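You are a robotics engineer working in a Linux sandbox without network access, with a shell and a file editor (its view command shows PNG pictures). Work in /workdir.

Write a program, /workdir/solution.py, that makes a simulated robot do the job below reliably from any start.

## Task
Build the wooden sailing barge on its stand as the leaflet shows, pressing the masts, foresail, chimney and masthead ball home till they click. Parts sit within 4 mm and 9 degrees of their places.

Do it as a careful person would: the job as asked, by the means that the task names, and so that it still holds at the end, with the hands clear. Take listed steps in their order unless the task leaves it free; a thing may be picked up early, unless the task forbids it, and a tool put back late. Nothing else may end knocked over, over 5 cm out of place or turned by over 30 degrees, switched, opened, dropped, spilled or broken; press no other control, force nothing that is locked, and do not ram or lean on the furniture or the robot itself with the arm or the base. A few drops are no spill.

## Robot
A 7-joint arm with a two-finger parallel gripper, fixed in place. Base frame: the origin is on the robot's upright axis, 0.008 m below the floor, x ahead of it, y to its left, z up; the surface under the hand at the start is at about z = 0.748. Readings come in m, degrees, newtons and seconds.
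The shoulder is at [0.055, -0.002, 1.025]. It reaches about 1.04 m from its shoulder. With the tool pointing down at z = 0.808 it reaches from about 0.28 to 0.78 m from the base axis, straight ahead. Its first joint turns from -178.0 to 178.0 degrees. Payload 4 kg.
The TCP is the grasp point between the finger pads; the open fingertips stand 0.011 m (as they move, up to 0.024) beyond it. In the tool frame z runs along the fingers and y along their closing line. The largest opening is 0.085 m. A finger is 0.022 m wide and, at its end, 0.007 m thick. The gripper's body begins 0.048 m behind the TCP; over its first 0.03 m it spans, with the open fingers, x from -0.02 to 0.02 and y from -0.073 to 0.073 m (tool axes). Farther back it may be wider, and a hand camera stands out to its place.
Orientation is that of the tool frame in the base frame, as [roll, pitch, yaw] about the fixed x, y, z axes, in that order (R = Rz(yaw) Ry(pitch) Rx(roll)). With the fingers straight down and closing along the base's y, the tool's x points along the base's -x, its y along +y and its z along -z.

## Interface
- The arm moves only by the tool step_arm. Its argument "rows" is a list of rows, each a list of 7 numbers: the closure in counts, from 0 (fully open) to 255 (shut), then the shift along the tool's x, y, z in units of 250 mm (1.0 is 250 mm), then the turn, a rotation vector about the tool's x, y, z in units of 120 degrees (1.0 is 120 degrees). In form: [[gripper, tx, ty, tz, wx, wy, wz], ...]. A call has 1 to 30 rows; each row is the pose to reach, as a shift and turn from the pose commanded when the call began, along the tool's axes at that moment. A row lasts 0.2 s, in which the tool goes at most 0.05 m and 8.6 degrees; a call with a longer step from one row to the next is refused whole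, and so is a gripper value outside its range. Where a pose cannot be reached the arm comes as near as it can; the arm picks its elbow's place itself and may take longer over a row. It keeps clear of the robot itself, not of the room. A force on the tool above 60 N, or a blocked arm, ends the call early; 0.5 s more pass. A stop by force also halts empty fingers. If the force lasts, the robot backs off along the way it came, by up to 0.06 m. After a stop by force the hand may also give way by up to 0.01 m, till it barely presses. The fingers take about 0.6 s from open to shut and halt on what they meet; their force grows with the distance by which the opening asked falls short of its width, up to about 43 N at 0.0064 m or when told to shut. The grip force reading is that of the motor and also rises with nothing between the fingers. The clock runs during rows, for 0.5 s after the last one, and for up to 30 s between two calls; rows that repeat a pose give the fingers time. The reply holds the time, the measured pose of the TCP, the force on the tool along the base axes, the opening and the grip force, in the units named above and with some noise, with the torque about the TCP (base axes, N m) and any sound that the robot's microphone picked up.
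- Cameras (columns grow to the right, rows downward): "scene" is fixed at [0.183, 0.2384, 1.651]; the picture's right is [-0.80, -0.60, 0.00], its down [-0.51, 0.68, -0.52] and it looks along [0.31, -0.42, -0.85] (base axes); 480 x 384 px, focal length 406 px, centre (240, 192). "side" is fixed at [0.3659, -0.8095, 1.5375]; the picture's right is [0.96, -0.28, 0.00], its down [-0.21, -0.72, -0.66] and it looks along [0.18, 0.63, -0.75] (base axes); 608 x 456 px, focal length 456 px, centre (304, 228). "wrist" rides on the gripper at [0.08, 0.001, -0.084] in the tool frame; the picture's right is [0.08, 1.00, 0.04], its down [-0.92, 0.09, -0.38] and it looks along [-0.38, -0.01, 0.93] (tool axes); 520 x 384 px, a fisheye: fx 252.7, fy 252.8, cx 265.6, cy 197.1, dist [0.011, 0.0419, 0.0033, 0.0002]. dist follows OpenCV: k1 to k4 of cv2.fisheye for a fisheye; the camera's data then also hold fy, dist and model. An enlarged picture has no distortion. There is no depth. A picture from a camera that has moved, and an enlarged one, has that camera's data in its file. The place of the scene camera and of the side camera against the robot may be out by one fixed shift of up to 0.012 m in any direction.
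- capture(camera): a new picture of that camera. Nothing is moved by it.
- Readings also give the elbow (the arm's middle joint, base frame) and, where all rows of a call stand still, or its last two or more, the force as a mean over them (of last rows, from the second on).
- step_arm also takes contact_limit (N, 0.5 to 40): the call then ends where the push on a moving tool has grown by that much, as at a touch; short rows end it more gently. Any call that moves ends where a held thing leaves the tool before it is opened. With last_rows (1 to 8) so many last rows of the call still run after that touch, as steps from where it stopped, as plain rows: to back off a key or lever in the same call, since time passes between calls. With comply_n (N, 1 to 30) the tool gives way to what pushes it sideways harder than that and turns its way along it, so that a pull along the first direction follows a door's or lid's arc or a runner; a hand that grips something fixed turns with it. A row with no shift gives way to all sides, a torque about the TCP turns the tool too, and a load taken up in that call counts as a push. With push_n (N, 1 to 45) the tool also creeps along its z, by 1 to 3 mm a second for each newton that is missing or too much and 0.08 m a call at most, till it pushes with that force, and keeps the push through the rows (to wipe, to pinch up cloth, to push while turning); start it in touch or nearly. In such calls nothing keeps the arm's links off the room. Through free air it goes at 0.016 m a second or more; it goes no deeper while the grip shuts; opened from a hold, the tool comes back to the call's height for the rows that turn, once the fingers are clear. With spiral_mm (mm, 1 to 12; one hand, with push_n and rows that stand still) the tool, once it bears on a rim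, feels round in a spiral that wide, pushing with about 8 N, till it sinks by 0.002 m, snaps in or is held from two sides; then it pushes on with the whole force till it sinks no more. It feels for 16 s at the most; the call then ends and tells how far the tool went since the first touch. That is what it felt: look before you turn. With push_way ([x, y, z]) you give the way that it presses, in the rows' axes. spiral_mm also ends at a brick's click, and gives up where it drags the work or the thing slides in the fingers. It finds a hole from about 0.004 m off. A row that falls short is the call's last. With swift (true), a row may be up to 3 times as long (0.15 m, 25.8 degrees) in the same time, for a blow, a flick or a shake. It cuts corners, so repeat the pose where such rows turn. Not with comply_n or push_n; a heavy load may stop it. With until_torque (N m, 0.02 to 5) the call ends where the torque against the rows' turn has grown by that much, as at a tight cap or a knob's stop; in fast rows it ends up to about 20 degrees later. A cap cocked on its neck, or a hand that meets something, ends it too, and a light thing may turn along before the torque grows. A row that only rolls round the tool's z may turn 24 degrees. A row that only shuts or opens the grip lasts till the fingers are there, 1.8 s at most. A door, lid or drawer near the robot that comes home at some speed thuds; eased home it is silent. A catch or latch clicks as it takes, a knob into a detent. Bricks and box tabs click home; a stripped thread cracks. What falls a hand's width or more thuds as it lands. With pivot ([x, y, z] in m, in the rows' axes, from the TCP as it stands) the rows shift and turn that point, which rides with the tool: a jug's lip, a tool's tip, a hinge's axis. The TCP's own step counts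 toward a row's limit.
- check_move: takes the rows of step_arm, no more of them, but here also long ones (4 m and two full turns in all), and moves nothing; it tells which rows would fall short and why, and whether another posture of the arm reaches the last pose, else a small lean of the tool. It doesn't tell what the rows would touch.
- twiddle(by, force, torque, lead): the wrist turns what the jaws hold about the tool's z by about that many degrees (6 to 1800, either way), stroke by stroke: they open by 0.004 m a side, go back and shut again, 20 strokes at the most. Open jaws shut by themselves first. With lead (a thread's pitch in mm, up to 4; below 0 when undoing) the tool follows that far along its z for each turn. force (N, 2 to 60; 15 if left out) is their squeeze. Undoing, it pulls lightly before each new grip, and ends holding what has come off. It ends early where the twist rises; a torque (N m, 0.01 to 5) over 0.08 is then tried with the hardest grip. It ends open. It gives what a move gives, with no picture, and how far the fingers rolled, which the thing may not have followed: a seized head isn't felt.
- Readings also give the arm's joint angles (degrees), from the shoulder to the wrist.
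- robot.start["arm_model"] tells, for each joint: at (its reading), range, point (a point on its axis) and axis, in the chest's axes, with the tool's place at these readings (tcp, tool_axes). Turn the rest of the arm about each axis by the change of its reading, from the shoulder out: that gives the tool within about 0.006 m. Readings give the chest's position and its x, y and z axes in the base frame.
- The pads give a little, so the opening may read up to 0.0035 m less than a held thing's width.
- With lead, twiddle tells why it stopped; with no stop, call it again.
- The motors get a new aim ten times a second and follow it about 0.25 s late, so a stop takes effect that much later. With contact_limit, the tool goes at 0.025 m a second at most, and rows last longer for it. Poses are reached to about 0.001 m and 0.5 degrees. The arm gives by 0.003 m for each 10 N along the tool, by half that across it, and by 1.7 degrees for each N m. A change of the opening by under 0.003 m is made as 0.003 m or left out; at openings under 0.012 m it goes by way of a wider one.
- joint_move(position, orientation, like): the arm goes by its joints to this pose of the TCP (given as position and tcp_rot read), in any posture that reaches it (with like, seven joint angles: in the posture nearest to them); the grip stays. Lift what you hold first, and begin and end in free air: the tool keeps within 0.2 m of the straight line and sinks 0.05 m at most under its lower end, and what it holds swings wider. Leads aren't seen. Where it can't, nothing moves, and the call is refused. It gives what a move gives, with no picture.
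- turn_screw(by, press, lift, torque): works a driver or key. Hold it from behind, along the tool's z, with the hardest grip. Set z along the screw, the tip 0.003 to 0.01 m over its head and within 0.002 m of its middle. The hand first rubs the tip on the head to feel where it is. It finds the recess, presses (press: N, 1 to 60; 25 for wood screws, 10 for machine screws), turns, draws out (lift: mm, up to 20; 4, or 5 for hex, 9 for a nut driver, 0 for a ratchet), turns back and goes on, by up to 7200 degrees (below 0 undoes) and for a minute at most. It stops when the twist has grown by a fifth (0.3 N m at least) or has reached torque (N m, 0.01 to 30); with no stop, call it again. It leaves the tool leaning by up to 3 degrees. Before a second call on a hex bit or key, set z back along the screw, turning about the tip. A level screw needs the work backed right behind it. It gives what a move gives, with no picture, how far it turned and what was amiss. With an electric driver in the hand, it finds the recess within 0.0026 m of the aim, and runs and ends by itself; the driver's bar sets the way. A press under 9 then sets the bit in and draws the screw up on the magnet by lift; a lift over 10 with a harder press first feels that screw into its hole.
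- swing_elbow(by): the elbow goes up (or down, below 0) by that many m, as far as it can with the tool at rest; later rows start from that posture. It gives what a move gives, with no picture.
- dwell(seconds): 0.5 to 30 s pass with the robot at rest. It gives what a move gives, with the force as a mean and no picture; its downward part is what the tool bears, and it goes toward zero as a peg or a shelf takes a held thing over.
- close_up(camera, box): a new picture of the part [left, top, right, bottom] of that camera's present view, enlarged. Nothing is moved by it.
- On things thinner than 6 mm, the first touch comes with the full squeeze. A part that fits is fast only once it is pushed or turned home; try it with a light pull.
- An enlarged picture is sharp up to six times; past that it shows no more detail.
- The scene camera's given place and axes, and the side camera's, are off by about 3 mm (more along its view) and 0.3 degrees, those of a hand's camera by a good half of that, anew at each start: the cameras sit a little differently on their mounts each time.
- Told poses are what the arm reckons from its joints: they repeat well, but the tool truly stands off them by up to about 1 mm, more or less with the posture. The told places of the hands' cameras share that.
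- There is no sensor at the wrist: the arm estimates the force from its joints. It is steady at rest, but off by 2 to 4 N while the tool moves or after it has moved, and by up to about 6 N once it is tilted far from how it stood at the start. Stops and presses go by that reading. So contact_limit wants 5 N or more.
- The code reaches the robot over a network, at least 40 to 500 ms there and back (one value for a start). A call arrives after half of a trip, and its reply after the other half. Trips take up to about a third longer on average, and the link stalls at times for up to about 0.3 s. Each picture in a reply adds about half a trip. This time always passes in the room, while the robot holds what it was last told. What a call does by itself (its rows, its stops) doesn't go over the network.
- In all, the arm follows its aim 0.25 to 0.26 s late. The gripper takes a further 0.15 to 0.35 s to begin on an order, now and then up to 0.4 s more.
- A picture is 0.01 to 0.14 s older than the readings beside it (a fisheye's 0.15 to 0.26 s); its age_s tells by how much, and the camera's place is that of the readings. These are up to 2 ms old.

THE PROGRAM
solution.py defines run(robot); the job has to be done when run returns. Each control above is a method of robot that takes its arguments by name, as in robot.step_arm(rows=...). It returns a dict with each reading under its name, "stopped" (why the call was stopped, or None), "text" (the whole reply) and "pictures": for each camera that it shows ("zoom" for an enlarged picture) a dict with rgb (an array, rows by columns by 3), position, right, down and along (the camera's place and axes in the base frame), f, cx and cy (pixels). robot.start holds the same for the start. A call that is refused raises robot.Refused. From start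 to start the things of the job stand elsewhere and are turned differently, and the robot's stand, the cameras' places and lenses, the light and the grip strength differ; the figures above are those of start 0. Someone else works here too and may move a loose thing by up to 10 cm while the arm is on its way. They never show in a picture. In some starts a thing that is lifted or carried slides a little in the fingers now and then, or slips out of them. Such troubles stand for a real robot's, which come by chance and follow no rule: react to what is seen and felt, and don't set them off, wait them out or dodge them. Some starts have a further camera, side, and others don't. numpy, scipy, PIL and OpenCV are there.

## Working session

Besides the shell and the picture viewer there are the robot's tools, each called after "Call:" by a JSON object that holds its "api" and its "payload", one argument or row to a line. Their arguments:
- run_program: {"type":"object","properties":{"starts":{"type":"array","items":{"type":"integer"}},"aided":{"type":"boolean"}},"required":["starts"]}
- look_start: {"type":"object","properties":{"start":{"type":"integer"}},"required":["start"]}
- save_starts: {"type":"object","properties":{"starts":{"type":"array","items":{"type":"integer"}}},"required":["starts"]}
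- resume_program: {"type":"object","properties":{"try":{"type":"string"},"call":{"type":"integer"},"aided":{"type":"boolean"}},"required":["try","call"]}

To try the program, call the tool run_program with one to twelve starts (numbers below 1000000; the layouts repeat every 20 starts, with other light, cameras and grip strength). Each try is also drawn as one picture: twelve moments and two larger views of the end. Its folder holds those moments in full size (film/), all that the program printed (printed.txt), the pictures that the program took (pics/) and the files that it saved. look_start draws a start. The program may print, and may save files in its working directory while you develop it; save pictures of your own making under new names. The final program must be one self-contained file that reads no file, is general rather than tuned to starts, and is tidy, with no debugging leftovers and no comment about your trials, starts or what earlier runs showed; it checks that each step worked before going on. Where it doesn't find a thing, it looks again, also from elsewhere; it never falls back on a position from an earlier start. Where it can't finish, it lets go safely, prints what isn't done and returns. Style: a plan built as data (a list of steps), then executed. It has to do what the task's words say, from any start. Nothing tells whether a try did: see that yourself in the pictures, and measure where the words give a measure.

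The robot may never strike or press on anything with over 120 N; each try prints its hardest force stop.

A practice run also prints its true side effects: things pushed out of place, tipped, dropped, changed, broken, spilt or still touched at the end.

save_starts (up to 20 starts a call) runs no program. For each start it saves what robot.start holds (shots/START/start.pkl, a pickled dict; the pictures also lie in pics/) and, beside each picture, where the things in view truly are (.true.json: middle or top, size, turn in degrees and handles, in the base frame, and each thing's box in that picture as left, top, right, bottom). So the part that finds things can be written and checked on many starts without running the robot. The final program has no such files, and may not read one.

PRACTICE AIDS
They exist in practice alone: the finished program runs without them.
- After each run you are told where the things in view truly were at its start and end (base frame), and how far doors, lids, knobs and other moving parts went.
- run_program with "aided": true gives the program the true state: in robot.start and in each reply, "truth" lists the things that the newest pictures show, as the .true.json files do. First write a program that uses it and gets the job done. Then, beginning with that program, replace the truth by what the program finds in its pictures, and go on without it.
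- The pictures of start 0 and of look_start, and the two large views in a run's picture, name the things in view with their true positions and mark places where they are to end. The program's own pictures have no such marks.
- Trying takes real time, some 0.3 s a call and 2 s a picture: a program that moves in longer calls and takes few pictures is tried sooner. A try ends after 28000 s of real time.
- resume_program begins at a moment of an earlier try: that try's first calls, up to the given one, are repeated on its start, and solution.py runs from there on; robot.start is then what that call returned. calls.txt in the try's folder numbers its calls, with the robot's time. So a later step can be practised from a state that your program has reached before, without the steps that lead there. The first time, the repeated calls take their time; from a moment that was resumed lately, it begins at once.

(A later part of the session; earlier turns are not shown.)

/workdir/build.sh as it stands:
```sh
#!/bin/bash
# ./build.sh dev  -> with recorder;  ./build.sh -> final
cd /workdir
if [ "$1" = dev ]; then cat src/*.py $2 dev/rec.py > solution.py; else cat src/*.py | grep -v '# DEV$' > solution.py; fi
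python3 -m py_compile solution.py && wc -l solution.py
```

```bash
cd /workdir && ./build.sh dev && cat dev/sim.py | head -80 && cat dev/inject.py && (timeout 550 python3 dev/sim.py 0 8 | cut -c1-220 | tail -40)
```

```text
2261 solution.py
# offline kinematic simulation with perfect perception: sim.py first last [v]
exec(open('/workdir/dev/lib.py').read())
LAY=pickle.load(open('/workdir/dev/layouts.pkl','rb')); VERB=len(sys.argv)>3
class FR:
    Refused=type('Refused',(Exception,),{})
    def __init__(s,st): s.start=st
def mk(seed):
    rng=np.random.default_rng(seed); T,k,tr=LAY[seed%40]; st=pickle.load(open(f'/workdir/shots/{seed%40}/start.pkl','rb'))
    h=Hand(FR(st))
    if seed>=40: T=pose(T[:3,3]+rng.uniform(-1,1,3)*(12,60,5),turn(Z,rng.uniform(-4,4))@T[:3,:3])
    b=h.bench=Bench(T,round(k,2)); b.expect_masts()
    ts=[t for t in tr if t['name']=='topsail'][0]
    for name in ['topsail']+[n for n in b.missing() if n!='topsail']:
        sh=b.shapes[name]; R=rest_turns(name); up=max(R,key=lambda r:r[2,2]); side=min(R,key=lambda r:abs(r[2,2]))
        for it in range(500):
            if 'lee' in name: r=R[rng.choice([0,1,2,3],p=[.25,.05,.3,.4])]
            elif name=='chimney': r=side
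            elif name in('barrel','windlass'): r=side if rng.random()<.15 else up
            elif name=='rudder': r=R[rng.choice([0,0,4,5])] if rng.random()<.3 else up
            else: r=up
            p=b.at((rng.uniform(-400,400),rng.uniform(-330,-65),0)); yaw=rng.uniform(0,360)
            if name=='topsail':
                p=apply(T@inverse(LAY[seed%40][0]),np.array(ts['centre'])*1000)+rng.normal(size=3)*it
                if seed<40: yaw=ts['yaw']
            P=pose(p,turn(Z,yaw)@r)@pose(-sh.middle); P=shifted(P,-b.height(apply(P,sh.corners)).min()*Z); t=Thing(name,sh,P,1.)
            ob=np.concatenate([q.cloud() for q in b.things(b.board)]+[(lambda f:f[f[:,2]>b.water+3])(b.obstacles())])
            if cKDTree(ob[:,:2]).query(t.cloud()[:,:2])[0].min()>(3 if name=='topsail' else 14) and np.linalg.norm(p[:2])>345: break
        b.parts.append(t)
    h.aim=h.tool=h.from_polar([0,400,b.table+300,0,0,0])[0]; h.joints=np.zeros(7); h.want=0
    return h
def _follow(s,poses,**o):
    s.aim=s.tool=poses[-1]; s.opening=FULL_OPENING*(1-s.closure/255)
    if s.closure==255: s.opening=max(0,s.want-0.4)
    if 'push_n' in o: s.clicked=s.clicked or not s.held or np.random.random()<.15
    return True
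Arm.follow=_follow
def _jump(s,goal,cocked=False):
    s.aim=s.tool=goal; s.cocked=cocked
    if cocked: COST.append(('COCK',s.strain(goal,8,True)))
Arm.jump=_jump
Hand.zoom=lambda s,*a:None
def recognise(*a): pass
def track_boat(*a): return True
def survey(*a): pass
def find_boat_again(*a): pass
def check_hold(*a): pass
def sits(hand,part,step,variant): part.pose=hand.bench.seat(step)@variant; return True
_ap=approach
def approach(hand,*a):
    m=_ap(hand,*a); hand.want=m.width; COST.append((a[0].name,m.cost)); return m
_pd=put_down
def put_down(hand,move):
    p=hand.held; _pd(hand,move); T=move.goal
    if p.name not in HOLDERS:
        ups=np.concatenate([alike(p.name,pose(rotation=rest))[:,2,:3] for rest in rest_turns(p.name)])@T[:3,:3].T
        T=turned_about(T,apply(T,p.shape.middle),turn_onto(ups[ups[:,2].argmax()],Z)); T=shifted(T,-hand.bench.height(apply(T,p.shape.corners)).min()*Z)
        if apart(T,move.goal)[1]>3: COST.append(('TIP',apart(T,move.goal)[1]))
    p.pose=T
_LOG=LOG
def LOG(*a):
    if VERB and a[0] in('take',): _LOG(*a)
def one(seed):
    global COST,h
    COST=[]; h=mk(seed); t=time.time(); bad=[]; slow=[]
    for action in (set_aside,fit_part):
        for step in PLAN:
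            t1=time.time()
            try:
                for k in range(7):
                    try:
                        if action(h,step): break
                    except Cramped:
                        COST.append(('DRAG'+step.part,99))
                        if h.held or k>2: raise
                else: raise Trouble('loop')
            except Trouble as e:
                import traceback; tb=traceback.extract_tb(e.__traceback__)
                p=h.held or h.bench.loose(step.part)[0]
                bad.append('%s/%s: %s @%s up%s at%s'%(action.__name__[:3],step.part,str(e)[9:25],'>'.join(x.name for x in tb[2:]),p.pose[2,:3].round(1),h.bench.local(p.pose[:3,3]).round())); h.held=None
                h.aim=h.tool=h.from_polar([0,400,h.bench.table+300,0,0,0])[0]


# ---------------------------------------------------------------- DEV: practice drops, to exercise the recovery
_INJ = {}
_hfollow = Hand.follow
def _ifollow(self, poses, **options):
    if 'rng' not in _INJ:
        rng = _INJ['rng'] = np.random.default_rng(int(abs(sum(self.robot.start['pictures']['scene']['position'])) * 1e6))
        others = list(rng.permutation([n for n in KIT if n not in HOLDERS]))
        _INJ[str(rng.choice(list(HOLDERS)))] = rng.uniform(0.2, 1)
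        _INJ[others[0]] = rng.uniform(0.85, 1); _INJ[others[1]] = rng.uniform(0.2, 0.9)
    if self.held and self.held.name in _INJ and not options and len(poses) >= 6:
        k = max(1, int(_INJ.pop(self.held.name) * len(poses)))
        _hfollow(self, poses[:k])
        LOG('INJECT', self.held.name, self.bench.local(self.held.middle())); print('INJECT', self.held.name, self.bench.local(self.held.middle()).round())
        self.closure = max(0., (FULL_OPENING - self.opening - 14) / FULL_OPENING * 255); Arm.follow(self, [self.aim])
        Arm.follow(self, [self.aim @ pose((0, 0, -20 * i)) for i in (1, 2)])
        self.closure = 255.; Arm.follow(self, [self.aim])
        return _hfollow(self, [self.aim])
    return _hfollow(self, poses, **options)
Hand.follow = _ifollow
0 takes 22 60s [('topsai', 7.2), ('barrel', 4.8), ('chimne', 5.6)] []
1 takes 19 20s [('topsai', 5.5)] []
2 takes 22 54s [('port l', 8.1), ('TIP', 36.0), ('starbo', 10.7)] []
3 takes 21 16s [('port l', 13.1), ('port l', 8.1)] []
4 takes 19 17s [('starbo', 10.2)] []
5 takes 21 23s [('port l', 13.9), ('port l', 7.8)] []
6 takes 20 29s [('starbo', 9.5)] []
7 takes 20 31s [('port l', 10.8), ('port l', 4.9), ('DRAGch', 99.0)] []
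8 takes 21 24s [('topsai', 5.8), ('port l', 5.0), ('chimne', 5.1)] []
```

```bash
cd /workdir && sed -n 185,212p src/j_build.py; cat src/f_spot.py
```

```text
        if part.pose[2, 2] < 0.9 or all(np.linalg.norm((part.pose - home)[:2, 3]) > 5 for home in homes):
            nudge(hand, part)
        raise
    LOG('take', part.name, 'cost', move.cost, 'width', move.width, 'opening', move.opening, 'polar', hand.polar(move.start @ move.grasp).round(), 'put', hand.polar(move.goal @ move.grasp).round(), 'axis', move.grasp[:3, 1].round(1), 'tip', apply(move.grasp, (0, 0, fingertip(move.width))).round())  # DEV
    close_on(hand, move)
    hold = inverse(hand.tool) @ move.start
    pinch = apply(hold @ move.grasp, (0, 0, fingertip(move.width) - 6))
    hold = turned_about(hold, pinch, turn_onto(hold[:3, :3] @ move.grasp[:3, 1], Y))
    hand.held, hand.width = part, move.width
    hand.hold = hand.taken = shifted(hold, -pinch[1] * Y)
    hand.move(shifted(hand.aim, max(LIFT, KIT[part.name].lead + HOVER) * Z), 12)
    check_hold(hand, hand.zoom(part.middle(), min(part.shape.radius + 12, 70)))


def check_hold(hand, view):
    """Measures how the part sits in the fingers, where it may have slid."""
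    part, axes, pinch = hand.held, hand.tool[:3, :3], hand.pinch()
    shape, before = part.shape, hand.tool @ hand.taken
    views = [view] if hand.scene_mount is None else [view, hand.watch(part.middle(), shape.radius + 45)]
    pivot, blockers = apply(inverse(before), pinch), hand.bench.blockers(part)
    sway = 40 / max(shape.radius, 20)
    firm = trust((0.7, 0.4, 0.7), (0.5, sway, 0.5), axes) + trust((99, 99, 0.1), 99, turn_onto(Z, pinch - view.eye))
    fits = [fit_pose(shape, before, views, firm, reaches, pivot=pivot, blockers=blockers) for reaches in ((1, 0.6), (2.5, 1.2, 0.6))]
    score, T = max(((edge_support(shape, T, views, blockers), T) for T in fits), key=lambda fit: fit[0])
    first = [round(edge_support(shape, T, [v], blockers), 2) for v in views], [len(getattr(match_edges(shape, T, v, 0.6, 300, blockers), 'miss', ())) for v in views]  # DEV
    if score < 0.8:
        charts = [EdgeChart(view, 1.2 * view.zoom_at(pinch)) for view in views]
        slides = np.array(list(itertools.product(np.arange(-8, 9), [0], np.arange(-4, 13)))) @ axes.T
# ---------------------------------------------------------------- telling the parts in pictures

# Ranges of hue, saturation and brightness.
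COLOURS = {
    "red": ((-25, 19), (0.5, 1), (0.1, 1)),
    "orange": ((-12, 30), (0.45, 1), (0.1, 1)),
    "rust": ((-20, 25), (0.35, 1), (0.1, 1)),
    "wood": ((11, 50), (0.3, 1), (0.12, 1)),
    "ochre": ((19, 58), (0.4, 1), (0.12, 1)),
    "green": ((75, 168), (0.17, 1), (0.08, 1)),
    "blue": ((205, 255), (0.35, 1), (0.08, 1)),
    "white": ((-60, 300), (0, 0.28), (0.35, 1)),
    "black": ((-60, 300), (0, 0.4), (0, 0.38)),
}
SURE, LIKELY = 0.65, 0.42

Blob = namedtuple("Blob", "mask middle radius")


def likeness(rgb, colour):
    """How well pixels pass for one of the kit's colours, from 0 to 1."""
    if colour == "striped":
        return np.maximum(likeness(rgb, "orange"), likeness(rgb, "white"))
    hsv = cv2.cvtColor(np.float32(rgb).reshape(1, -1, 3) / 255, cv2.COLOR_RGB2HSV).reshape(np.shape(rgb))
    hsv[..., 0] = (hsv[..., 0] + 60) % 360 - 60
    low, high = np.transpose(COLOURS[colour])
    return np.clip(1 + np.minimum(hsv - low, high - hsv) / (10, 0.12, 0.1), 0, 1).prod(-1)


def colour_support(shape, T, views, blockers=()):
    """The share of a shape's visible skin that has the right colour in the pictures."""
    found = [np.zeros(1)]
    for view in views:
        eye = apply(inverse(T), view.eye)
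        index = np.flatnonzero((unit(eye - shape.skin) * shape.normals).sum(1) > 0.4)
        index = index[::len(index) // 150 + 1]
        index = index[~shape.hides(shape.skin[index], eye) & in_sight(apply(T, shape.skin[index]), view, blockers)]
        rgb = view.pick(view.smooth, view.project(apply(T, shape.skin[index])))
        found += [likeness(rgb[shape.colours[index] == colour], colour) for colour in set(shape.colours[index])]
    return float(np.concatenate(found).mean())


def agreement(shape, T, views, blockers=()):
    return edge_support(shape, T, views, blockers) * min(1.0, 0.3 + colour_support(shape, T, views, blockers))


def alike(name, T):
    """All the poses in which a part looks the same as in this one; for a round part, the first has its y level."""
    if KIT[name].turns == ROUND and abs(T[2, 2]) < 0.9:
        T = T @ pose(rotation=turn(Z, np.degrees(np.arctan2(T[2, 1], T[2, 0]))))
    return np.array([T @ pose(rotation=turn(Z, 360 * k / KIT[name].turns)) for k in range(KIT[name].turns)])


@functools.lru_cache(maxsize=None)
def balanced_corners(name):
    """A part's corners as seen from its centre of mass."""
    shape = Shape(KIT[name].pieces)
    grid = shape.middle + np.stack(np.meshgrid(*[np.linspace(-0.5, 0.5, 30)] * 3), -1).reshape(-1, 3) * np.ptp(shape.corners, 0)
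    return shape.corners - (grid[shape.contains(grid)].mean(0) if shape.walls else shape.middle)


def topples_to(name, up):
    """Which direction of a part ends upwards, when it is let go on a level top with the given one upwards."""
    corners = balanced_corners(name)
    for _ in range(400):
        foot = corners[(corners @ up).argmin()]
        up = unit(up + 0.015 * unit(foot - foot @ up * up))
    return up


@functools.lru_cache(maxsize=None)
def rest_turns(name):
    """The rotations in which a part can lie on a level top, the steadiest first."""
    if KIT[name].pieces[0].kind == "ring":
        return [np.eye(3)]
    corners, stands, rests = balanced_corners(name), [], []
    for face in np.unique(ConvexHull(corners).equations.round(4), axis=0):
        rotation = turn_onto(-face[:3], Z)
        lying = corners @ rotation.T
        foot = cv2.convexHull(np.float32(lying[lying[:, 2] < lying[:, 2].min() + 0.2, :2]))
        stands.append((cv2.pointPolygonTest(foot, (0, 0), True), rotation))
    for margin, rotation in sorted(stands, key=lambda stand: -stand[0]):
        turns = alike(name, pose(rotation=rotation))[:, :3, :3]
        if margin > -0.4 and all(angle(turns[:, 2], rest[2]).min() > 20 for rest in rests):
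            rests.append(turns[0])
    return rests[:3] if KIT[name].turns == ROUND else rests


def yaw_span(name, rest):
    """Over how many degrees a lying part has to be turned before it looks the same again."""
    return 360 / KIT[name].turns if abs(rest[2, 2]) > 0.99 else 360


def find_blobs(bench, view, known, within=None):
    """Masks round the clear edges that belong neither to the board nor to a known thing."""
    zoom = view.zoom_at(view.on_level(view.size / 2, bench.water))
    ground = view.on_level(np.indices(view.size).T, bench.water)
    hue = cv2.cvtColor(view.smooth, cv2.COLOR_RGB2HSV)[..., 0]
    outside = bench.off_board(ground)
    afloat = outside < -RIM
    sample = hue[afloat & is_water(view.smooth)]
    water = afloat & (abs(hue - (np.median(sample) if len(sample) else 0)) < 17)
    disc = cv2.getStructuringElement(cv2.MORPH_ELLIPSE, (2 * int(1.5 * zoom) + 1,) * 2)
    explained = cv2.erode(np.uint8(water), disc) | view.covered | np.uint8(~bench.in_bounds(ground))
    for inset, z in ((0, TABLE), (0, WATER), (RIM, WATER)):
        rim = oblong(*np.add(BOARD, (inset, -inset, inset, -inset)))
        rim = np.linspace(rim, np.roll(rim, -1, 0), 30, axis=1).reshape(-1, 2)
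        cv2.polylines(explained, [np.int32(view.project(bench.at(at_height(rim, z))))], True, 1, int(4.5 * zoom))
    for thing in known:
        view.paint(explained, [apply(thing.pose, solid) for solid in thing.shape.solids[thing is bench.board:]], 2.5 * zoom)
    edges = (cv2.Canny(np.uint8(view.smooth), 25, 55, L2gradient=True) > 0) & (explained == 0)
    if within is not None:
        edges &= within
    near, across_rim = (cv2.dilate(np.uint8(edges), disc, iterations=steps) for steps in (2, 7))
    count, labels = cv2.connectedComponents(near | across_rim & (abs(outside + RIM / 2) < RIM))
    pixels, owners = np.argwhere(edges)[:, ::-1], labels[edges]
    blobs = []
    for label in np.flatnonzero(np.bincount(owners, minlength=count) > 25 * zoom):
        outline = cv2.convexHull(np.int32(pixels[owners == label]))
        middle, radius = cv2.minEnclosingCircle(outline)
        if min(cv2.minAreaRect(outline)[1]) > 5.5 * zoom:
            mask = cv2.dilate(cv2.fillConvexPoly(np.zeros_like(explained), outline, 1), disc) > 0
            blobs.append(Blob(mask, view.on_level(middle, bench.water + 8), radius / zoom))
    return blobs


def guesses(bench, chart, blob, name):
    """Rough poses in which a part may lie with its middle in a blob, the likeliest first."""
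    view, shape = chart.view, bench.shapes[name]
    zoom = view.zoom_at(blob.middle)
    stride = max(2, int(1.7 * zoom))
    mask = blob.mask[::stride, ::stride]
    tones, counts = np.unique(shape.colours, return_counts=True)
    tinted = mask * likeness(view.smooth[::stride, ::stride], tones[counts.argmax()].replace("striped", "orange"))
    if blob.radius < 0.5 * shape.radius or tinted.sum() * (stride / zoom) ** 2 < 4 * shape.radius:
        return []
    width = int(min(shape.radius, 20) * 1.4 * zoom / stride)
    count, groups = cv2.connectedComponents(np.uint8(mask & (cv2.blur(tinted, (width, width)) > 0.1)))
    found = []
    for group, rest in itertools.product(range(1, count), rest_turns(name)):
        pixels = np.argwhere(groups == group)[:, ::-1] * stride
        spot = view.on_level(pixels.mean(0), bench.water)
        places = view.on_level(pixels, spot[2] - bench.height(spot) - ((shape.corners - shape.middle) @ rest[2]).min())
        middle = places.mean(0)
        turns = [turn(Z, yaw) @ rest for yaw in np.arange(0, yaw_span(name, rest), np.clip(330 / shape.radius, 5, 15))]
        trials = foremost([best_shift([chart], shape, pose(middle - R @ shape.middle, R), places - middle) for R in turns])
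        found += trials[:1] + [trial for trial in trials if apart(trial[1], trials[0][1])[1] > 40][:1]
    found = [(score * min(1.0, 0.4 + colour_support(shape, T, [view])), T) for score, T in found]
    return [T for score, T in foremost(found, 5) if score > 0.35]


def leaned(charts, shape, T):
    """The tilted pose near a rough one that suits some pictures best."""
    tilts = Rotation.from_rotvec(list(itertools.product(range(-18, 19, 9), range(-18, 19, 9), (-5, 0, 5))), degrees=True)
    middle, rises = apply(T, shape.middle), (0,) if len(charts) == 1 else (-5, 0, 5)
    shifts = np.concatenate([level_shifts(9, 1.5) + rise * Z for rise in rises])
    return foremost([best_shift(charts, shape, turned_about(T, middle, tilt), shifts) for tilt in tilts.as_matrix()])[0][1]


def showing(views, shape, T):
    """The pictures that show most of a shape."""
    return [view for view in views if view.shows(view.project(apply(T, shape.cloud))).mean() > 0.65]


def fit_lying(bench, name, T, views, blockers):
    """Fits a loose part so that it rests on the board or the table, level unless leaning fits better."""
    shape = bench.shapes[name]
    views = showing(views, shape, T)[:3]
    if not views:
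        return Thing(name, shape, T)

    def settled(T, tilt):
        for reaches in ((3.0, 2.0), (1.5, 0.8)):
            sight = apply(T, shape.middle) - views[0].eye
            T = shifted(T, -sight / sight[2] * bench.height(apply(T, shape.cloud)).min())
            T = fit_pose(shape, T, views, trust((10, 10, 0.1 + tilt / 15), (tilt, tilt, 15)), reaches, blockers=blockers)
        afloat = abs(bench.height(apply(T, shape.cloud)).min())
        return Thing(name, shape, T, agreement(shape, T, views, blockers) - 0.02 * afloat)

    ups = np.concatenate([alike(name, pose(rotation=rest))[:, 2, :3] for rest in rest_turns(name)]) @ T[:3, :3].T
    level = settled(turned_about(T, apply(T, shape.middle), turn_onto(ups[ups[:, 2].argmax()], Z)), 0.2)
    leaning = settled(fit_pose(shape, T, views, trust(8, 12), (4.0, 3.0), blockers=blockers), 10)
    on_edge = abs(bench.off_board(leaning.cloud())).min() < 2
    leaning.score -= 0.02 if on_edge else 0.06
    return max(level, leaning, key=lambda part: part.score)


def overlap(a, b):
    """The larger share of either thing that lies in the other's place, seen from above."""
    if np.linalg.norm(a.middle() - b.middle()) > a.shape.radius + b.shape.radius:
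        return 0.0
    clouds = [a.cloud()[:, :2], b.cloud()[:, :2]]
    return max((cKDTree(one).query(other)[0] < 2).mean() for one, other in (clouds, clouds[::-1]))


def explain(bench, chart, blob, names, known, views, depth=3):
    """Every likely reading of a blob as a part, and of what is left of it beside the best reading."""
    blockers = [(thing.shape, thing.pose) for thing in known]
    rough = [(name, T) for name in names for T in guesses(bench, chart, blob, name)]
    parts = [fit_lying(bench, name, T, views, blockers) for name, T in rough]
    if all(part.score < SURE + 0.1 for part in parts):
        for name, T in [rough[k] for k in np.argsort([-part.score for part in parts])[:6]]:
            parts.append(fit_lying(bench, name, leaned([chart], bench.shapes[name], T), views, blockers))
    parts = sorted((part for part in parts if part.score > LIKELY), key=lambda part: -part.score)
    if parts and depth and blob.radius > 15:
        known = known + parts[:1]
        for rest in find_blobs(bench, chart.view, known, blob.mask):
            parts += explain(bench, chart, rest, names, known, views, depth - 1)
    return parts


def choose_readings(parts, names):
    """The best readings that do not contradict each other, each name at most as often as it is listed."""
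    found, wanted = [], list(names)
    for part in sorted(parts, key=lambda part: -part.score):
        if part.name in wanted and all(overlap(part, other) < 0.5 for other in found):
            wanted.remove(part.name)
            found.append(part)
    return found
```

Call:
{"api": "run_program", "payload": {
  "starts": [100,101,102,103,104,105,106,107,108,109,110,111],
  "aided": false
}}

```text
start 100: the program ran to its end; ended at 1041 s after 611 calls; force stops 0; side effects: none; picture: runs/027_start100/film.png
truly, at the start (base frame, m): rudder middle [0.486, 0.138, 0.779], turned 163.0 degrees; leeboard middle [0.53, 0.168, 0.757], turned 66.0 degrees; leeboard middle [0.48, -0.179, 0.761], turned 22.0 degrees; deck cabin middle [0.552, -0.026, 0.773], turned 142.0 degrees; long hatch cover middle [0.504, -0.254, 0.771], turned -122.0 degrees; toy barrel middle [0.552, -0.317, 0.768], turned -142.0 degrees; toy barrel middle [0.509, -0.086, 0.768], turned 4.0 degrees; toy barrel middle [0.375, -0.384, 0.76], turned 22.0 degrees; toy barrel middle [0.377, -0.184, 0.76], turned 145.0 degrees; short hatch cover middle [0.373, -0.12, 0.762], turned -72.0 degrees; lifebuoy middle [0.503, -0.543, 0.754], turned -98.0 degrees; windlass middle [0.462, -0.334, 0.763], turned -120.0 degrees; topsail middle [0.776, -0.179, 0.771], turned -123.0 degrees; stove chimney middle [0.415, 0.106, 0.756], turned 18.0 degrees; small mast middle [0.746, 0.078, 0.808], turned -89.0 degrees; main mast middle [0.755, -0.441, 0.842], turned -89.0 degrees
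truly, at the end (base frame, m): rudder middle [0.672, -0.023, 0.8], turned -89.0 degrees; leeboard middle [0.633, -0.177, 0.8], turned -89.0 degrees; leeboard middle [0.716, -0.175, 0.8], turned -89.0 degrees; deck cabin middle [0.673, -0.106, 0.822], turned 91.0 degrees; long hatch cover middle [0.675, -0.176, 0.821], turned -89.0 degrees; toy barrel middle [0.676, -0.21, 0.833], turned -139.0 degrees; toy barrel middle [0.674, -0.165, 0.833], turned 43.0 degrees; toy barrel middle [0.674, -0.143, 0.833], turned 78.0 degrees; toy barrel middle [0.676, -0.188, 0.833], turned -63.0 degrees; short hatch cover middle [0.677, -0.275, 0.82], turned 91.0 degrees; lifebuoy middle [0.677, -0.276, 0.827], turned 76.0 degrees; windlass middle [0.678, -0.312, 0.816], turned -89.0 degrees; topsail middle [0.675, -0.202, 0.951], turned -89.0 degrees; stove chimney middle [0.673, -0.106, 0.84], turned 0.0 degrees; small mast middle [0.672, -0.045, 0.858], turned -89.0 degrees; main mast middle [0.675, -0.189, 0.893], turned -89.0 degrees
The barge is built.
calls 611 real 2045 cpu 183

start 101: the program ran to its end; ended at 1111 s after 542 calls; force stops 0; side effects: none; picture: runs/027_start101/film.png
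truly, at the start (base frame, m): rudder middle [0.602, 0.03, 0.774], turned 71.0 degrees; leeboard middle [0.518, 0.064, 0.756], turned -144.0 degrees; leeboard middle [0.592, -0.311, 0.76], turned 161.0 degrees; deck cabin middle [0.576, 0.19, 0.767], turned 114.0 degrees; long hatch cover middle [0.61, -0.076, 0.766], turned -134.0 degrees; toy barrel middle [0.51, -0.173, 0.754], turned 60.0 degrees; toy barrel middle [0.609, -0.243, 0.763], turned 174.0 degrees; toy barrel middle [0.409, -0.21, 0.754], turned -115.0 degrees; toy barrel middle [0.459, -0.108, 0.754], turned 104.0 degrees; short hatch cover middle [0.535, -0.245, 0.765], turned 39.0 degrees; lifebuoy middle [0.603, -0.382, 0.757], turned -87.0 degrees; windlass middle [0.509, -0.345, 0.758], turned 93.0 degrees; topsail middle [0.725, 0.126, 0.766], turned -161.0 degrees; stove chimney middle [0.522, 0.211, 0.75], turned -91.0 degrees; small mast middle [0.824, 0.167, 0.803], turned -92.0 degrees; main mast middle [0.801, -0.363, 0.838], turned -92.0 degrees
truly, at the end (base frame, m): rudder middle [0.742, 0.069, 0.795], turned -92.0 degrees; leeboard middle [0.693, -0.086, 0.795], turned -92.0 degrees; leeboard middle [0.779, -0.089, 0.795], turned -92.0 degrees; deck cabin middle [0.739, -0.016, 0.818], turned 88.0 degrees; long hatch cover middle [0.736, -0.089, 0.817], turned 88.0 degrees; toy barrel middle [0.736, -0.077, 0.829], turned 133.0 degrees; toy barrel middle [0.738, -0.054, 0.829], turned -129.0 degrees; toy barrel middle [0.735, -0.1, 0.829], turned -76.0 degrees; toy barrel middle [0.735, -0.124, 0.829], turned -23.0 degrees; short hatch cover middle [0.731, -0.188, 0.816], turned -92.0 degrees; lifebuoy middle [0.732, -0.188, 0.823], turned 12.0 degrees; windlass middle [0.731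, -0.226, 0.812], turned -92.0 degrees; topsail middle [0.734, -0.113, 0.95], turned -92.0 degrees; stove chimney middle [0.739, -0.016, 0.837], turned 12.0 degrees; small mast middle [0.741, 0.047, 0.855], turned -93.0 degrees; main mast middle [0.735, -0.101, 0.89], turned -92.0 degrees
The barge is built.
calls 542 real 2034 cpu 124

start 102: the program ran to its end; ended at 1074 s after 589 calls; force stops 2, the hardest at 66 N; side effects: barge topsail on the floor; barge board was pushed out of place; picture: runs/027_start102/film.png
truly, at the start (base frame, m): rudder middle [0.399, 0.256, 0.76], turned -86.0 degrees; leeboard middle [0.431, 0.224, 0.752], turned 104.0 degrees; leeboard middle [0.43, -0.282, 0.747], turned 100.0 degrees; deck cabin middle [0.483, 0.37, 0.754], turned 156.0 degrees; long hatch cover middle [0.445, 0.057, 0.761], turned 81.0 degrees; toy barrel middle [0.354, -0.06, 0.75], turned -6.0 degrees; toy barrel middle [0.424, -0.177, 0.747], turned -102.0 degrees; toy barrel middle [0.375, -0.181, 0.75], turned 167.0 degrees; toy barrel middle [0.374, 0.015, 0.75], turned 127.0 degrees; short hatch cover middle [0.427, -0.104, 0.757], turned -137.0 degrees; lifebuoy middle [0.365, 0.106, 0.743], turned 98.0 degrees; windlass middle [0.479, -0.355, 0.748], turned -60.0 degrees; topsail middle [0.737, 0.05, 0.76], turned -107.0 degrees; stove chimney middle [0.381, 0.191, 0.746], turned 40.0 degrees; small mast middle [0.702, 0.27, 0.797], turned -88.0 degrees; main mast middle [0.718, -0.241, 0.83], turned -88.0 degrees
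truly, at the end (base frame, m): rudder middle [0.612, 0.043, 0.794], turned -154.0 degrees; leeboard middle [0.458, 0.014, 0.806], turned -154.0 degrees; leeboard middle [0.494, -0.06, 0.802], turned -154.0 degrees; deck cabin middle [0.541, 0.007, 0.821], turned 26.0 degrees; long hatch cover middle [0.475, -0.019, 0.828], turned 24.0 degrees; toy barrel middle [0.465, -0.021, 0.841], turned 14.0 degrees; toy barrel middle [0.398, -0.173, 0.747], turned -106.0 degrees; toy barrel middle [0.445, -0.03, 0.842], turned -141.0 degrees; toy barrel middle [0.397, 0.066, 0.75], turned 126.0 degrees; short hatch cover middle [0.391, -0.066, 0.83], turned -154.0 degrees; lifebuoy middle [0.365, 0.106, 0.743], turned 98.0 degrees; windlass middle [0.358, -0.081, 0.828], turned 25.0 degrees; topsail middle [-0.76, 0.089, 0.004], turned -9.0 degrees; stove chimney middle [0.381, 0.191, 0.746], turned 40.0 degrees; small mast middle [0.636, 0.167, 0.802], turned -123.0 degrees; main mast middle [0.323, -0.214, 0.819], turned -129.0 degrees
TROUBLE starboard leeboard there is no room to grasp it
TROUBLE barrel the fingers did not close on it squarely
TROUBLE barrel it is no longer where it was
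TROUBLE barrel it slipped out of the fingers
TROUBLE barrel there is no clear way for the arm
TROUBLE barrel there is no clear way for the arm
TROUBLE barrel the hull is not where it was
TROUBLE barrel it is no longer where it was
TROUBLE barrel there is no clear way for the arm
TROUBLE barrel the hull is not where it was
TROUBLE barrel it is no longer where it was
TROUBLE barrel it is no longer where it was
TROUBLE barrel the hull is not where it was
TROUBLE barrel it is no longer where it was
TROUBLE barrel it is no longer where it was
Stopped at the barrel: it is no longer where it was.
Not done: barrel, barrel, lifebuoy, chimney, foresail, main mast, small mast, topsail, masthead ball.
calls 589 real 1975 cpu 271

start 103: the program ran to its end; ended at 1727 s after 749 calls; force stops 0; side effects: none; picture: runs/027_start103/film.png
truly, at the start (base frame, m): rudder middle [0.483, 0.179, 0.766], turned 77.0 degrees; leeboard middle [0.511, 0.306, 0.749], turned 65.0 degrees; leeboard middle [0.531, -0.37, 0.749], turned -31.0 degrees; deck cabin middle [0.562, 0.122, 0.768], turned -51.0 degrees; long hatch cover middle [0.483, 0.072, 0.763], turned 167.0 degrees; toy barrel middle [0.459, -0.02, 0.755], turned -35.0 degrees; toy barrel middle [0.604, -0.195, 0.764], turned 12.0 degrees; toy barrel middle [0.501, -0.025, 0.755], turned -66.0 degrees; toy barrel middle [0.656, -0.122, 0.764], turned -159.0 degrees; short hatch cover middle [0.64, -0.231, 0.766], turned 112.0 degrees; lifebuoy middle [0.435, -0.078, 0.749], turned 104.0 degrees; windlass middle [0.583, 0.013, 0.762], turned 2.0 degrees; topsail middle [0.645, 0.211, 0.766], turned -81.0 degrees; stove chimney middle [0.538, 0.224, 0.76], turned -19.0 degrees; small mast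 middle [0.794, 0.258, 0.803], turned -89.0 degrees; main mast middle [0.801, -0.258, 0.837], turned -89.0 degrees
truly, at the end (base frame, m): rudder middle [0.722, 0.159, 0.795], turned -90.0 degrees; leeboard middle [0.681, 0.006, 0.795], turned -90.0 degrees; leeboard middle [0.763, 0.006, 0.795], turned -90.0 degrees; deck cabin middle [0.722, 0.076, 0.817], turned 91.0 degrees; long hatch cover middle [0.722, 0.005, 0.816], turned 90.0 degrees; toy barrel middle [0.723, 0.039, 0.828], turned -38.0 degrees; toy barrel middle [0.723, 0.016, 0.828], turned -111.0 degrees; toy barrel middle [0.723, -0.006, 0.828], turned -10.0 degrees; toy barrel middle [0.723, -0.029, 0.828], turned -73.0 degrees; short hatch cover middle [0.722, -0.092, 0.815], turned 90.0 degrees; lifebuoy middle [0.722, -0.093, 0.822], turned -45.0 degrees; windlass middle [0.723, -0.128, 0.811], turned 90.0 degrees; topsail middle [0.722, -0.019, 0.945], turned -90.0 degrees; stove chimney middle [0.722, 0.076, 0.835], turned 47.0 degrees; small mast middle [0.722, 0.137, 0.853], turned -90.0 degrees; main mast middle [0.722, -0.007, 0.887], turned -90.0 degrees
TROUBLE topsail it did not stay on its seat
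The barge is built.
calls 749 real 3148 cpu 249

start 104: the program ran to its end; ended at 1083 s after 645 calls; force stops 0; side effects: none; picture: runs/027_start104/film.png
truly, at the start (base frame, m): rudder middle [0.557, 0.13, 0.772], turned -100.0 degrees; leeboard middle [0.59, 0.236, 0.758], turned 33.0 degrees; leeboard middle [0.396, -0.16, 0.746], turned -34.0 degrees; deck cabin middle [0.49, 0.07, 0.765], turned 169.0 degrees; long hatch cover middle [0.469, -0.064, 0.764], turned 158.0 degrees; toy barrel middle [0.407, 0.064, 0.752], turned 32.0 degrees; toy barrel middle [0.566, -0.329, 0.761], turned 50.0 degrees; toy barrel middle [0.61, -0.251, 0.761], turned 145.0 degrees; toy barrel middle [0.514, 0.004, 0.761], turned -23.0 degrees; short hatch cover middle [0.371, -0.256, 0.755], turned -15.0 degrees; lifebuoy middle [0.576, -0.419, 0.746], turned -106.0 degrees; windlass middle [0.479, -0.222, 0.759], turned -11.0 degrees; topsail middle [0.687, 0.218, 0.764], turned 53.0 degrees; stove chimney middle [0.435, 0.23, 0.748], turned -173.0 degrees; small mast middle [0.755, 0.201, 0.801], turned -92.0 degrees; main mast middle [0.74, -0.323, 0.835], turned -92.0 degrees
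truly, at the end (base frame, m): rudder middle [0.676, 0.104, 0.793], turned -92.0 degrees; leeboard middle [0.63, -0.05, 0.793], turned -92.0 degrees; leeboard middle [0.714, -0.053, 0.793], turned -92.0 degrees; deck cabin middle [0.673, 0.019, 0.815], turned 88.0 degrees; long hatch cover middle [0.672, -0.053, 0.814], turned -91.0 degrees; toy barrel middle [0.673, -0.019, 0.826], turned 163.0 degrees; toy barrel middle [0.671, -0.064, 0.826], turned -71.0 degrees; toy barrel middle [0.671, -0.087, 0.826], turned 60.0 degrees; toy barrel middle [0.672, -0.042, 0.826], turned -14.0 degrees; short hatch cover middle [0.669, -0.151, 0.813], turned -92.0 degrees; lifebuoy middle [0.67, -0.152, 0.82], turned -61.0 degrees; windlass middle [0.668, -0.188, 0.809], turned -92.0 degrees; topsail middle [0.671, -0.077, 0.946], turned -92.0 degrees; stove chimney middle [0.673, 0.019, 0.834], turned -167.0 degrees; small mast middle [0.675, 0.081, 0.852], turned -91.0 degrees; main mast middle [0.671, -0.065, 0.887], turned -92.0 degrees
TROUBLE windlass it slipped out of the fingers
TROUBLE barrel the fingers did not close on it squarely
TROUBLE barrel it is no longer where it was
The barge is built.
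calls 645 real 2085 cpu 195

start 105: the program ran to its end; ended at 2505 s after 1131 calls; force stops 0; side effects: none; picture: runs/027_start105/film.png
truly, at the start (base frame, m): rudder middle [0.57, 0.086, 0.77], turned 114.0 degrees; leeboard middle [0.5, 0.09, 0.757], turned 46.0 degrees; leeboard middle [0.648, -0.363, 0.757], turned 26.0 degrees; deck cabin middle [0.535, 0.252, 0.76], turned -1.0 degrees; long hatch cover middle [0.393, -0.182, 0.754], turned 83.0 degrees; toy barrel middle [0.63, -0.005, 0.76], turned 50.0 degrees; toy barrel middle [0.494, -0.065, 0.751], turned 98.0 degrees; toy barrel middle [0.456, -0.122, 0.751], turned 122.0 degrees; toy barrel middle [0.531, -0.36, 0.751], turned -9.0 degrees; short hatch cover middle [0.541, -0.182, 0.762], turned 15.0 degrees; lifebuoy middle [0.6, -0.211, 0.754], turned -155.0 degrees; windlass middle [0.584, -0.462, 0.75], turned -113.0 degrees; topsail middle [0.696, 0.134, 0.762], turned 40.0 degrees; stove chimney middle [0.482, 0.194, 0.747], turned 4.0 degrees; small mast middle [0.764, 0.183, 0.799], turned -84.0 degrees; main mast middle [0.82, -0.325, 0.832], turned -84.0 degrees
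truly, at the end (base frame, m): rudder middle [0.702, 0.091, 0.791], turned -84.0 degrees; leeboard middle [0.676, -0.063, 0.791], turned -84.0 degrees; leeboard middle [0.757, -0.055, 0.791], turned -84.0 degrees; deck cabin middle [0.709, 0.01, 0.813], turned 95.0 degrees; long hatch cover middle [0.716, -0.06, 0.811], turned -85.0 degrees; toy barrel middle [0.715, -0.049, 0.824], turned -53.0 degrees; toy barrel middle [0.713, -0.027, 0.824], turned -176.0 degrees; toy barrel middle [0.717, -0.071, 0.824], turned 75.0 degrees; toy barrel middle [0.719, -0.093, 0.824], turned -70.0 degrees; short hatch cover middle [0.726, -0.157, 0.811], turned 96.0 degrees; lifebuoy middle [0.726, -0.157, 0.818], turned -98.0 degrees; windlass middle [0.729, -0.191, 0.807], turned -84.0 degrees; topsail middle [0.719, -0.084, 0.94], turned -84.0 degrees; stove chimney middle [0.709, 0.01, 0.831], turned 20.0 degrees; small mast middle [0.703, 0.07, 0.848], turned -84.0 degrees; main mast middle [0.717, -0.072, 0.882], turned -84.0 degrees
TROUBLE foresail it does not click home
TROUBLE foresail it does not click home
TROUBLE foresail it does not click home
TROUBLE foresail it does not click home
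The barge is built.
calls 1131 real 5672 cpu 154

start 106: the program ran to its end; ended at 1104 s after 622 calls; force stops 0; side effects: none; picture: runs/027_start106/film.png
truly, at the start (base frame, m): rudder middle [0.627, 0.153, 0.768], turned 12.0 degrees; leeboard middle [0.597, 0.072, 0.76], turned 7.0 degrees; leeboard middle [0.455, -0.394, 0.754], turned -21.0 degrees; deck cabin middle [0.511, 0.059, 0.767], turned 158.0 degrees; long hatch cover middle [0.449, -0.199, 0.763], turned 155.0 degrees; toy barrel middle [0.402, -0.111, 0.754], turned 49.0 degrees; toy barrel middle [0.415, -0.047, 0.754], turned 71.0 degrees; toy barrel middle [0.494, -0.337, 0.763], turned -44.0 degrees; toy barrel middle [0.533, -0.333, 0.763], turned -102.0 degrees; short hatch cover middle [0.592, -0.384, 0.765], turned -53.0 degrees; lifebuoy middle [0.472, -0.493, 0.748], turned -10.0 degrees; windlass middle [0.565, -0.446, 0.761], turned -56.0 degrees; topsail middle [0.686, 0.083, 0.766], turned 148.0 degrees; stove chimney middle [0.456, 0.182, 0.75], turned 65.0 degrees; small mast middle [0.76, 0.124, 0.803], turned -91.0 degrees; main mast middle [0.75, -0.401, 0.837], turned -91.0 degrees
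truly, at the end (base frame, m): rudder middle [0.683, 0.025, 0.795], turned -91.0 degrees; leeboard middle [0.636, -0.129, 0.795], turned -91.0 degrees; leeboard middle [0.722, -0.131, 0.795], turned -91.0 degrees; deck cabin middle [0.681, -0.059, 0.818], turned -91.0 degrees; long hatch cover middle [0.679, -0.131, 0.816], turned -91.0 degrees; toy barrel middle [0.68, -0.097, 0.829], turned 92.0 degrees; toy barrel middle [0.679, -0.142, 0.829], turned 111.0 degrees; toy barrel middle [0.679, -0.166, 0.829], turned -169.0 degrees; toy barrel middle [0.68, -0.12, 0.829], turned 128.0 degrees; short hatch cover middle [0.677, -0.231, 0.816], turned -91.0 degrees; lifebuoy middle [0.677, -0.231, 0.822], turned -166.0 degrees; windlass middle [0.676, -0.266, 0.811], turned -91.0 degrees; topsail middle [0.678, -0.156, 0.948], turned -91.0 degrees; stove chimney middle [0.681, -0.059, 0.836], turned -1.0 degrees; small mast middle [0.682, 0.003, 0.854], turned -91.0 degrees; main mast middle [0.678, -0.143, 0.889], turned -91.0 degrees
The barge is built.
calls 622 real 2135 cpu 150

start 107: the program ran to its end; ended at 1105 s after 641 calls; force stops 0; side effects: none; picture: runs/027_start107/film.png
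truly, at the start (base frame, m): rudder middle [0.536, 0.317, 0.778], turned 53.0 degrees; leeboard middle [0.572, 0.411, 0.755], turned -131.0 degrees; leeboard middle [0.561, -0.224, 0.765], turned 10.0 degrees; deck cabin middle [0.386, 0.216, 0.764], turned -36.0 degrees; long hatch cover middle [0.509, 0.082, 0.771], turned 104.0 degrees; toy barrel middle [0.585, 0.147, 0.768], turned -151.0 degrees; toy barrel middle [0.553, -0.124, 0.768], turned 70.0 degrees; toy barrel middle [0.468, 0.163, 0.759], turned -165.0 degrees; toy barrel middle [0.503, -0.012, 0.768], turned 177.0 degrees; short hatch cover middle [0.489, -0.31, 0.766], turned -13.0 degrees; lifebuoy middle [0.538, -0.065, 0.762], turned 4.0 degrees; windlass middle [0.496, -0.16, 0.766], turned 22.0 degrees; topsail middle [0.682, 0.292, 0.77], turned -155.0 degrees; stove chimney middle [0.627, 0.338, 0.764], turned -129.0 degrees; small mast middle [0.774, 0.295, 0.807], turned -93.0 degrees; main mast middle [0.748, -0.226, 0.842], turned -93.0 degrees
truly, at the end (base frame, m): rudder middle [0.692, 0.2, 0.799], turned -93.0 degrees; leeboard middle [0.643, 0.048, 0.799], turned -93.0 degrees; leeboard middle [0.726, 0.044, 0.799], turned -93.0 degrees; deck cabin middle [0.688, 0.117, 0.822], turned -93.0 degrees; long hatch cover middle [0.685, 0.046, 0.82], turned 87.0 degrees; toy barrel middle [0.684, 0.034, 0.833], turned -156.0 degrees; toy barrel middle [0.685, 0.057, 0.833], turned 114.0 degrees; toy barrel middle [0.687, 0.08, 0.833], turned -60.0 degrees; toy barrel middle [0.683, 0.012, 0.833], turned -116.0 degrees; short hatch cover middle [0.68, -0.053, 0.82], turned 88.0 degrees; lifebuoy middle [0.681, -0.053, 0.827], turned 42.0 degrees; windlass middle [0.679, -0.089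, 0.816], turned 87.0 degrees; topsail middle [0.683, 0.02, 0.952], turned -93.0 degrees; stove chimney middle [0.688, 0.117, 0.84], turned 27.0 degrees; small mast middle [0.691, 0.178, 0.858], turned -93.0 degrees; main mast middle [0.684, 0.033, 0.893], turned -93.0 degrees
TROUBLE starboard leeboard it is no longer where it was
The barge is built.
calls 641 real 1980 cpu 147

start 108: the program ran to its end; ended at 1459 s after 778 calls; force stops 0; side effects: none; picture: runs/027_start108/film.png
truly, at the start (base frame, m): rudder middle [0.671, 0.081, 0.763], turned -59.0 degrees; leeboard middle [0.487, 0.097, 0.741], turned 9.0 degrees; leeboard middle [0.59, -0.494, 0.749], turned -169.0 degrees; deck cabin middle [0.695, 0.158, 0.757], turned -131.0 degrees; long hatch cover middle [0.558, -0.066, 0.756], turned 161.0 degrees; toy barrel middle [0.535, -0.22, 0.753], turned 38.0 degrees; toy barrel middle [0.48, -0.222, 0.744], turned -179.0 degrees; toy barrel middle [0.567, -0.136, 0.753], turned 107.0 degrees; toy barrel middle [0.513, -0.158, 0.741], turned -109.0 degrees; short hatch cover middle [0.42, -0.42, 0.746], turned 96.0 degrees; lifebuoy middle [0.647, -0.371, 0.746], turned 45.0 degrees; windlass middle [0.439, -0.325, 0.742], turned -54.0 degrees; topsail middle [0.755, 0.115, 0.755], turned -1.0 degrees; stove chimney middle [0.577, 0.191, 0.748], turned 60.0 degrees; small mast middle [0.837, 0.132, 0.793], turned -94.0 degrees; main mast middle [0.799, -0.402, 0.828], turned -94.0 degrees
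truly, at the end (base frame, m): rudder middle [0.756, 0.039, 0.785], turned -97.0 degrees; leeboard middle [0.694, -0.113, 0.785], turned -97.0 degrees; leeboard middle [0.78, -0.123, 0.785], turned -97.0 degrees; deck cabin middle [0.746, -0.046, 0.808], turned 83.0 degrees; long hatch cover middle [0.737, -0.119, 0.807], turned 83.0 degrees; toy barrel middle [0.742, -0.085, 0.819], turned 58.0 degrees; toy barrel middle [0.737, -0.131, 0.819], turned -9.0 degrees; toy barrel middle [0.734, -0.154, 0.819], turned 164.0 degrees; toy barrel middle [0.739, -0.108, 0.819], turned 114.0 degrees; short hatch cover middle [0.725, -0.22, 0.806], turned -97.0 degrees; lifebuoy middle [0.726, -0.22, 0.813], turned 84.0 degrees; windlass middle [0.721, -0.257, 0.802], turned 83.0 degrees; topsail middle [0.734, -0.144, 0.941], turned -97.0 degrees; stove chimney middle [0.746, -0.046, 0.827], turned 8.0 degrees; small mast middle [0.753, 0.017, 0.845], turned -96.0 degrees; main mast middle [0.735, -0.131, 0.881], turned -96.0 degrees
TROUBLE barrel it is no longer where it was
TROUBLE barrel it slipped out of the fingers
The barge is built.
calls 778 real 2872 cpu 172

start 109: the program ran to its end; ended at 972 s after 569 calls; force stops 0; side effects: none; picture: runs/027_start109/film.png
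truly, at the start (base frame, m): rudder middle [0.599, 0.153, 0.773], turned 161.0 degrees; leeboard middle [0.616, 0.321, 0.75], turned 124.0 degrees; leeboard middle [0.537, -0.302, 0.752], turned 25.0 degrees; deck cabin middle [0.529, 0.17, 0.766], turned 143.0 degrees; long hatch cover middle [0.617, -0.084, 0.765], turned 72.0 degrees; toy barrel middle [0.466, -0.082, 0.753], turned -30.0 degrees; toy barrel middle [0.492, -0.215, 0.751], turned 80.0 degrees; toy barrel middle [0.648, -0.259, 0.762], turned -156.0 degrees; toy barrel middle [0.524, -0.052, 0.762], turned -110.0 degrees; short hatch cover middle [0.6, -0.191, 0.764], turned 19.0 degrees; lifebuoy middle [0.536, -0.157, 0.755], turned -8.0 degrees; windlass middle [0.413, 0.009, 0.751], turned 7.0 degrees; topsail middle [0.699, 0.251, 0.765], turned -140.0 degrees; stove chimney middle [0.469, 0.279, 0.749], turned 46.0 degrees; small mast middle [0.785, 0.26, 0.803], turned -87.0 degrees; main mast middle [0.812, -0.284, 0.839], turned -87.0 degrees
truly, at the end (base frame, m): rudder middle [0.711, 0.152, 0.795], turned -87.0 degrees; leeboard middle [0.675, -0.011, 0.795], turned -87.0 degrees; leeboard middle [0.763, -0.006, 0.795], turned -87.0 degrees; deck cabin middle [0.715, 0.066, 0.818], turned 94.0 degrees; long hatch cover middle [0.719, -0.009, 0.817], turned -87.0 degrees; toy barrel middle [0.719, 0.003, 0.83], turned -134.0 degrees; toy barrel middle [0.718, 0.027, 0.83], turned 135.0 degrees; toy barrel middle [0.722, -0.044, 0.83], turned 122.0 degrees; toy barrel middle [0.72, -0.02, 0.83], turned 104.0 degrees; short hatch cover middle [0.724, -0.112, 0.816], turned 93.0 degrees; lifebuoy middle [0.725, -0.112, 0.823], turned 145.0 degrees; windlass middle [0.726, -0.15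, 0.812], turned 92.0 degrees; topsail middle [0.72, -0.035, 0.954], turned -87.0 degrees; stove chimney middle [0.715, 0.066, 0.837], turned 54.0 degrees; small mast middle [0.712, 0.13, 0.856], turned -87.0 degrees; main mast middle [0.719, -0.022, 0.892], turned -86.0 degrees
TROUBLE short hatch cover it is no longer where it was
TROUBLE barrel it is no longer where it was
The barge is built.
calls 569 real 1871 cpu 153

start 110: the program ran to its end; ended at 1117 s after 587 calls; force stops 0; side effects: none; picture: runs/027_start110/film.png
truly, at the start (base frame, m): rudder middle [0.598, -0.009, 0.77], turned 60.0 degrees; leeboard middle [0.524, 0.151, 0.754], turned 176.0 degrees; leeboard middle [0.536, -0.331, 0.758], turned -175.0 degrees; deck cabin middle [0.49, 0.032, 0.761], turned 70.0 degrees; long hatch cover middle [0.483, -0.091, 0.761], turned -25.0 degrees; toy barrel middle [0.391, -0.158, 0.752], turned -75.0 degrees; toy barrel middle [0.533, -0.012, 0.76], turned -169.0 degrees; toy barrel middle [0.453, -0.335, 0.752], turned -175.0 degrees; toy barrel middle [0.503, -0.514, 0.752], turned -152.0 degrees; short hatch cover middle [0.373, -0.237, 0.754], turned -165.0 degrees; lifebuoy middle [0.489, -0.401, 0.754], turned -114.0 degrees; windlass middle [0.567, -0.232, 0.758], turned 171.0 degrees; topsail middle [0.755, 0.039, 0.763], turned -44.0 degrees; stove chimney middle [0.641, 0.211, 0.748], turned -162.0 degrees; small mast middle [0.778, 0.102, 0.798], turned -94.0 degrees; main mast middle [0.743, -0.4, 0.831], turned -94.0 degrees
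truly, at the end (base frame, m): rudder middle [0.699, 0.012, 0.79], turned -94.0 degrees; leeboard middle [0.648, -0.134, 0.791], turned -94.0 degrees; leeboard middle [0.729, -0.139, 0.791], turned -94.0 degrees; deck cabin middle [0.693, -0.068, 0.812], turned 87.0 degrees; long hatch cover middle [0.689, -0.137, 0.811], turned -94.0 degrees; toy barrel middle [0.687, -0.17, 0.823], turned 87.0 degrees; toy barrel middle [0.691, -0.104, 0.823], turned 29.0 degrees; toy barrel middle [0.688, -0.148, 0.823], turned -121.0 degrees; toy barrel middle [0.689, -0.127, 0.823], turned 96.0 degrees; short hatch cover middle [0.682, -0.232, 0.81], turned -94.0 degrees; lifebuoy middle [0.682, -0.231, 0.817], turned -167.0 degrees; windlass middle [0.679, -0.267, 0.806], turned 86.0 degrees; topsail middle [0.687, -0.161, 0.937], turned -94.0 degrees; stove chimney middle [0.693, -0.068, 0.83], turned 11.0 degrees; small mast middle [0.697, -0.009, 0.847], turned -94.0 degrees; main mast middle [0.687, -0.149, 0.881], turned -94.0 degrees
The barge is built.
calls 587 real 2117 cpu 239

start 111: the program ran to its end; ended at 1023 s after 609 calls; force stops 0; side effects: none; picture: runs/027_start111/film.png
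truly, at the start (base frame, m): rudder middle [0.6, 0.193, 0.778], turned 29.0 degrees; leeboard middle [0.484, 0.149, 0.753], turned 150.0 degrees; leeboard middle [0.585, -0.314, 0.764], turned 16.0 degrees; deck cabin middle [0.519, 0.055, 0.769], turned 51.0 degrees; long hatch cover middle [0.459, -0.068, 0.762], turned -87.0 degrees; toy barrel middle [0.646, -0.063, 0.767], turned -130.0 degrees; toy barrel middle [0.658, -0.308, 0.767], turned 26.0 degrees; toy barrel middle [0.633, -0.099, 0.767], turned 32.0 degrees; toy barrel middle [0.576, -0.178, 0.767], turned 33.0 degrees; short hatch cover middle [0.591, -0.028, 0.77], turned 60.0 degrees; lifebuoy middle [0.613, -0.206, 0.761], turned 173.0 degrees; windlass middle [0.569, -0.463, 0.757], turned -162.0 degrees; topsail middle [0.732, 0.095, 0.77], turned 3.0 degrees; stove chimney middle [0.637, 0.098, 0.763], turned -173.0 degrees; small mast middle [0.802, 0.177, 0.807], turned -84.0 degrees; main mast middle [0.853, -0.339, 0.841], turned -84.0 degrees
truly, at the end (base frame, m): rudder middle [0.734, 0.071, 0.799], turned -84.0 degrees; leeboard middle [0.71, -0.086, 0.799], turned -84.0 degrees; leeboard middle [0.793, -0.077, 0.799], turned -84.0 degrees; deck cabin middle [0.743, -0.012, 0.821], turned 96.0 degrees; long hatch cover middle [0.751, -0.083, 0.82], turned -83.0 degrees; toy barrel middle [0.747, -0.049, 0.832], turned -34.0 degrees; toy barrel middle [0.755, -0.116, 0.832], turned -56.0 degrees; toy barrel middle [0.753, -0.094, 0.832], turned -149.0 degrees; toy barrel middle [0.75, -0.072, 0.832], turned -176.0 degrees; short hatch cover middle [0.762, -0.18, 0.819], turned 96.0 degrees; lifebuoy middle [0.761, -0.18, 0.826], turned -134.0 degrees; windlass middle [0.766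, -0.216, 0.815], turned 97.0 degrees; topsail middle [0.753, -0.107, 0.95], turned -84.0 degrees; stove chimney middle [0.743, -0.012, 0.839], turned 21.0 degrees; small mast middle [0.736, 0.049, 0.857], turned -84.0 degrees; main mast middle [0.752, -0.095, 0.892], turned -84.0 degrees
The barge is built.
calls 609 real 1904 cpu 108
```

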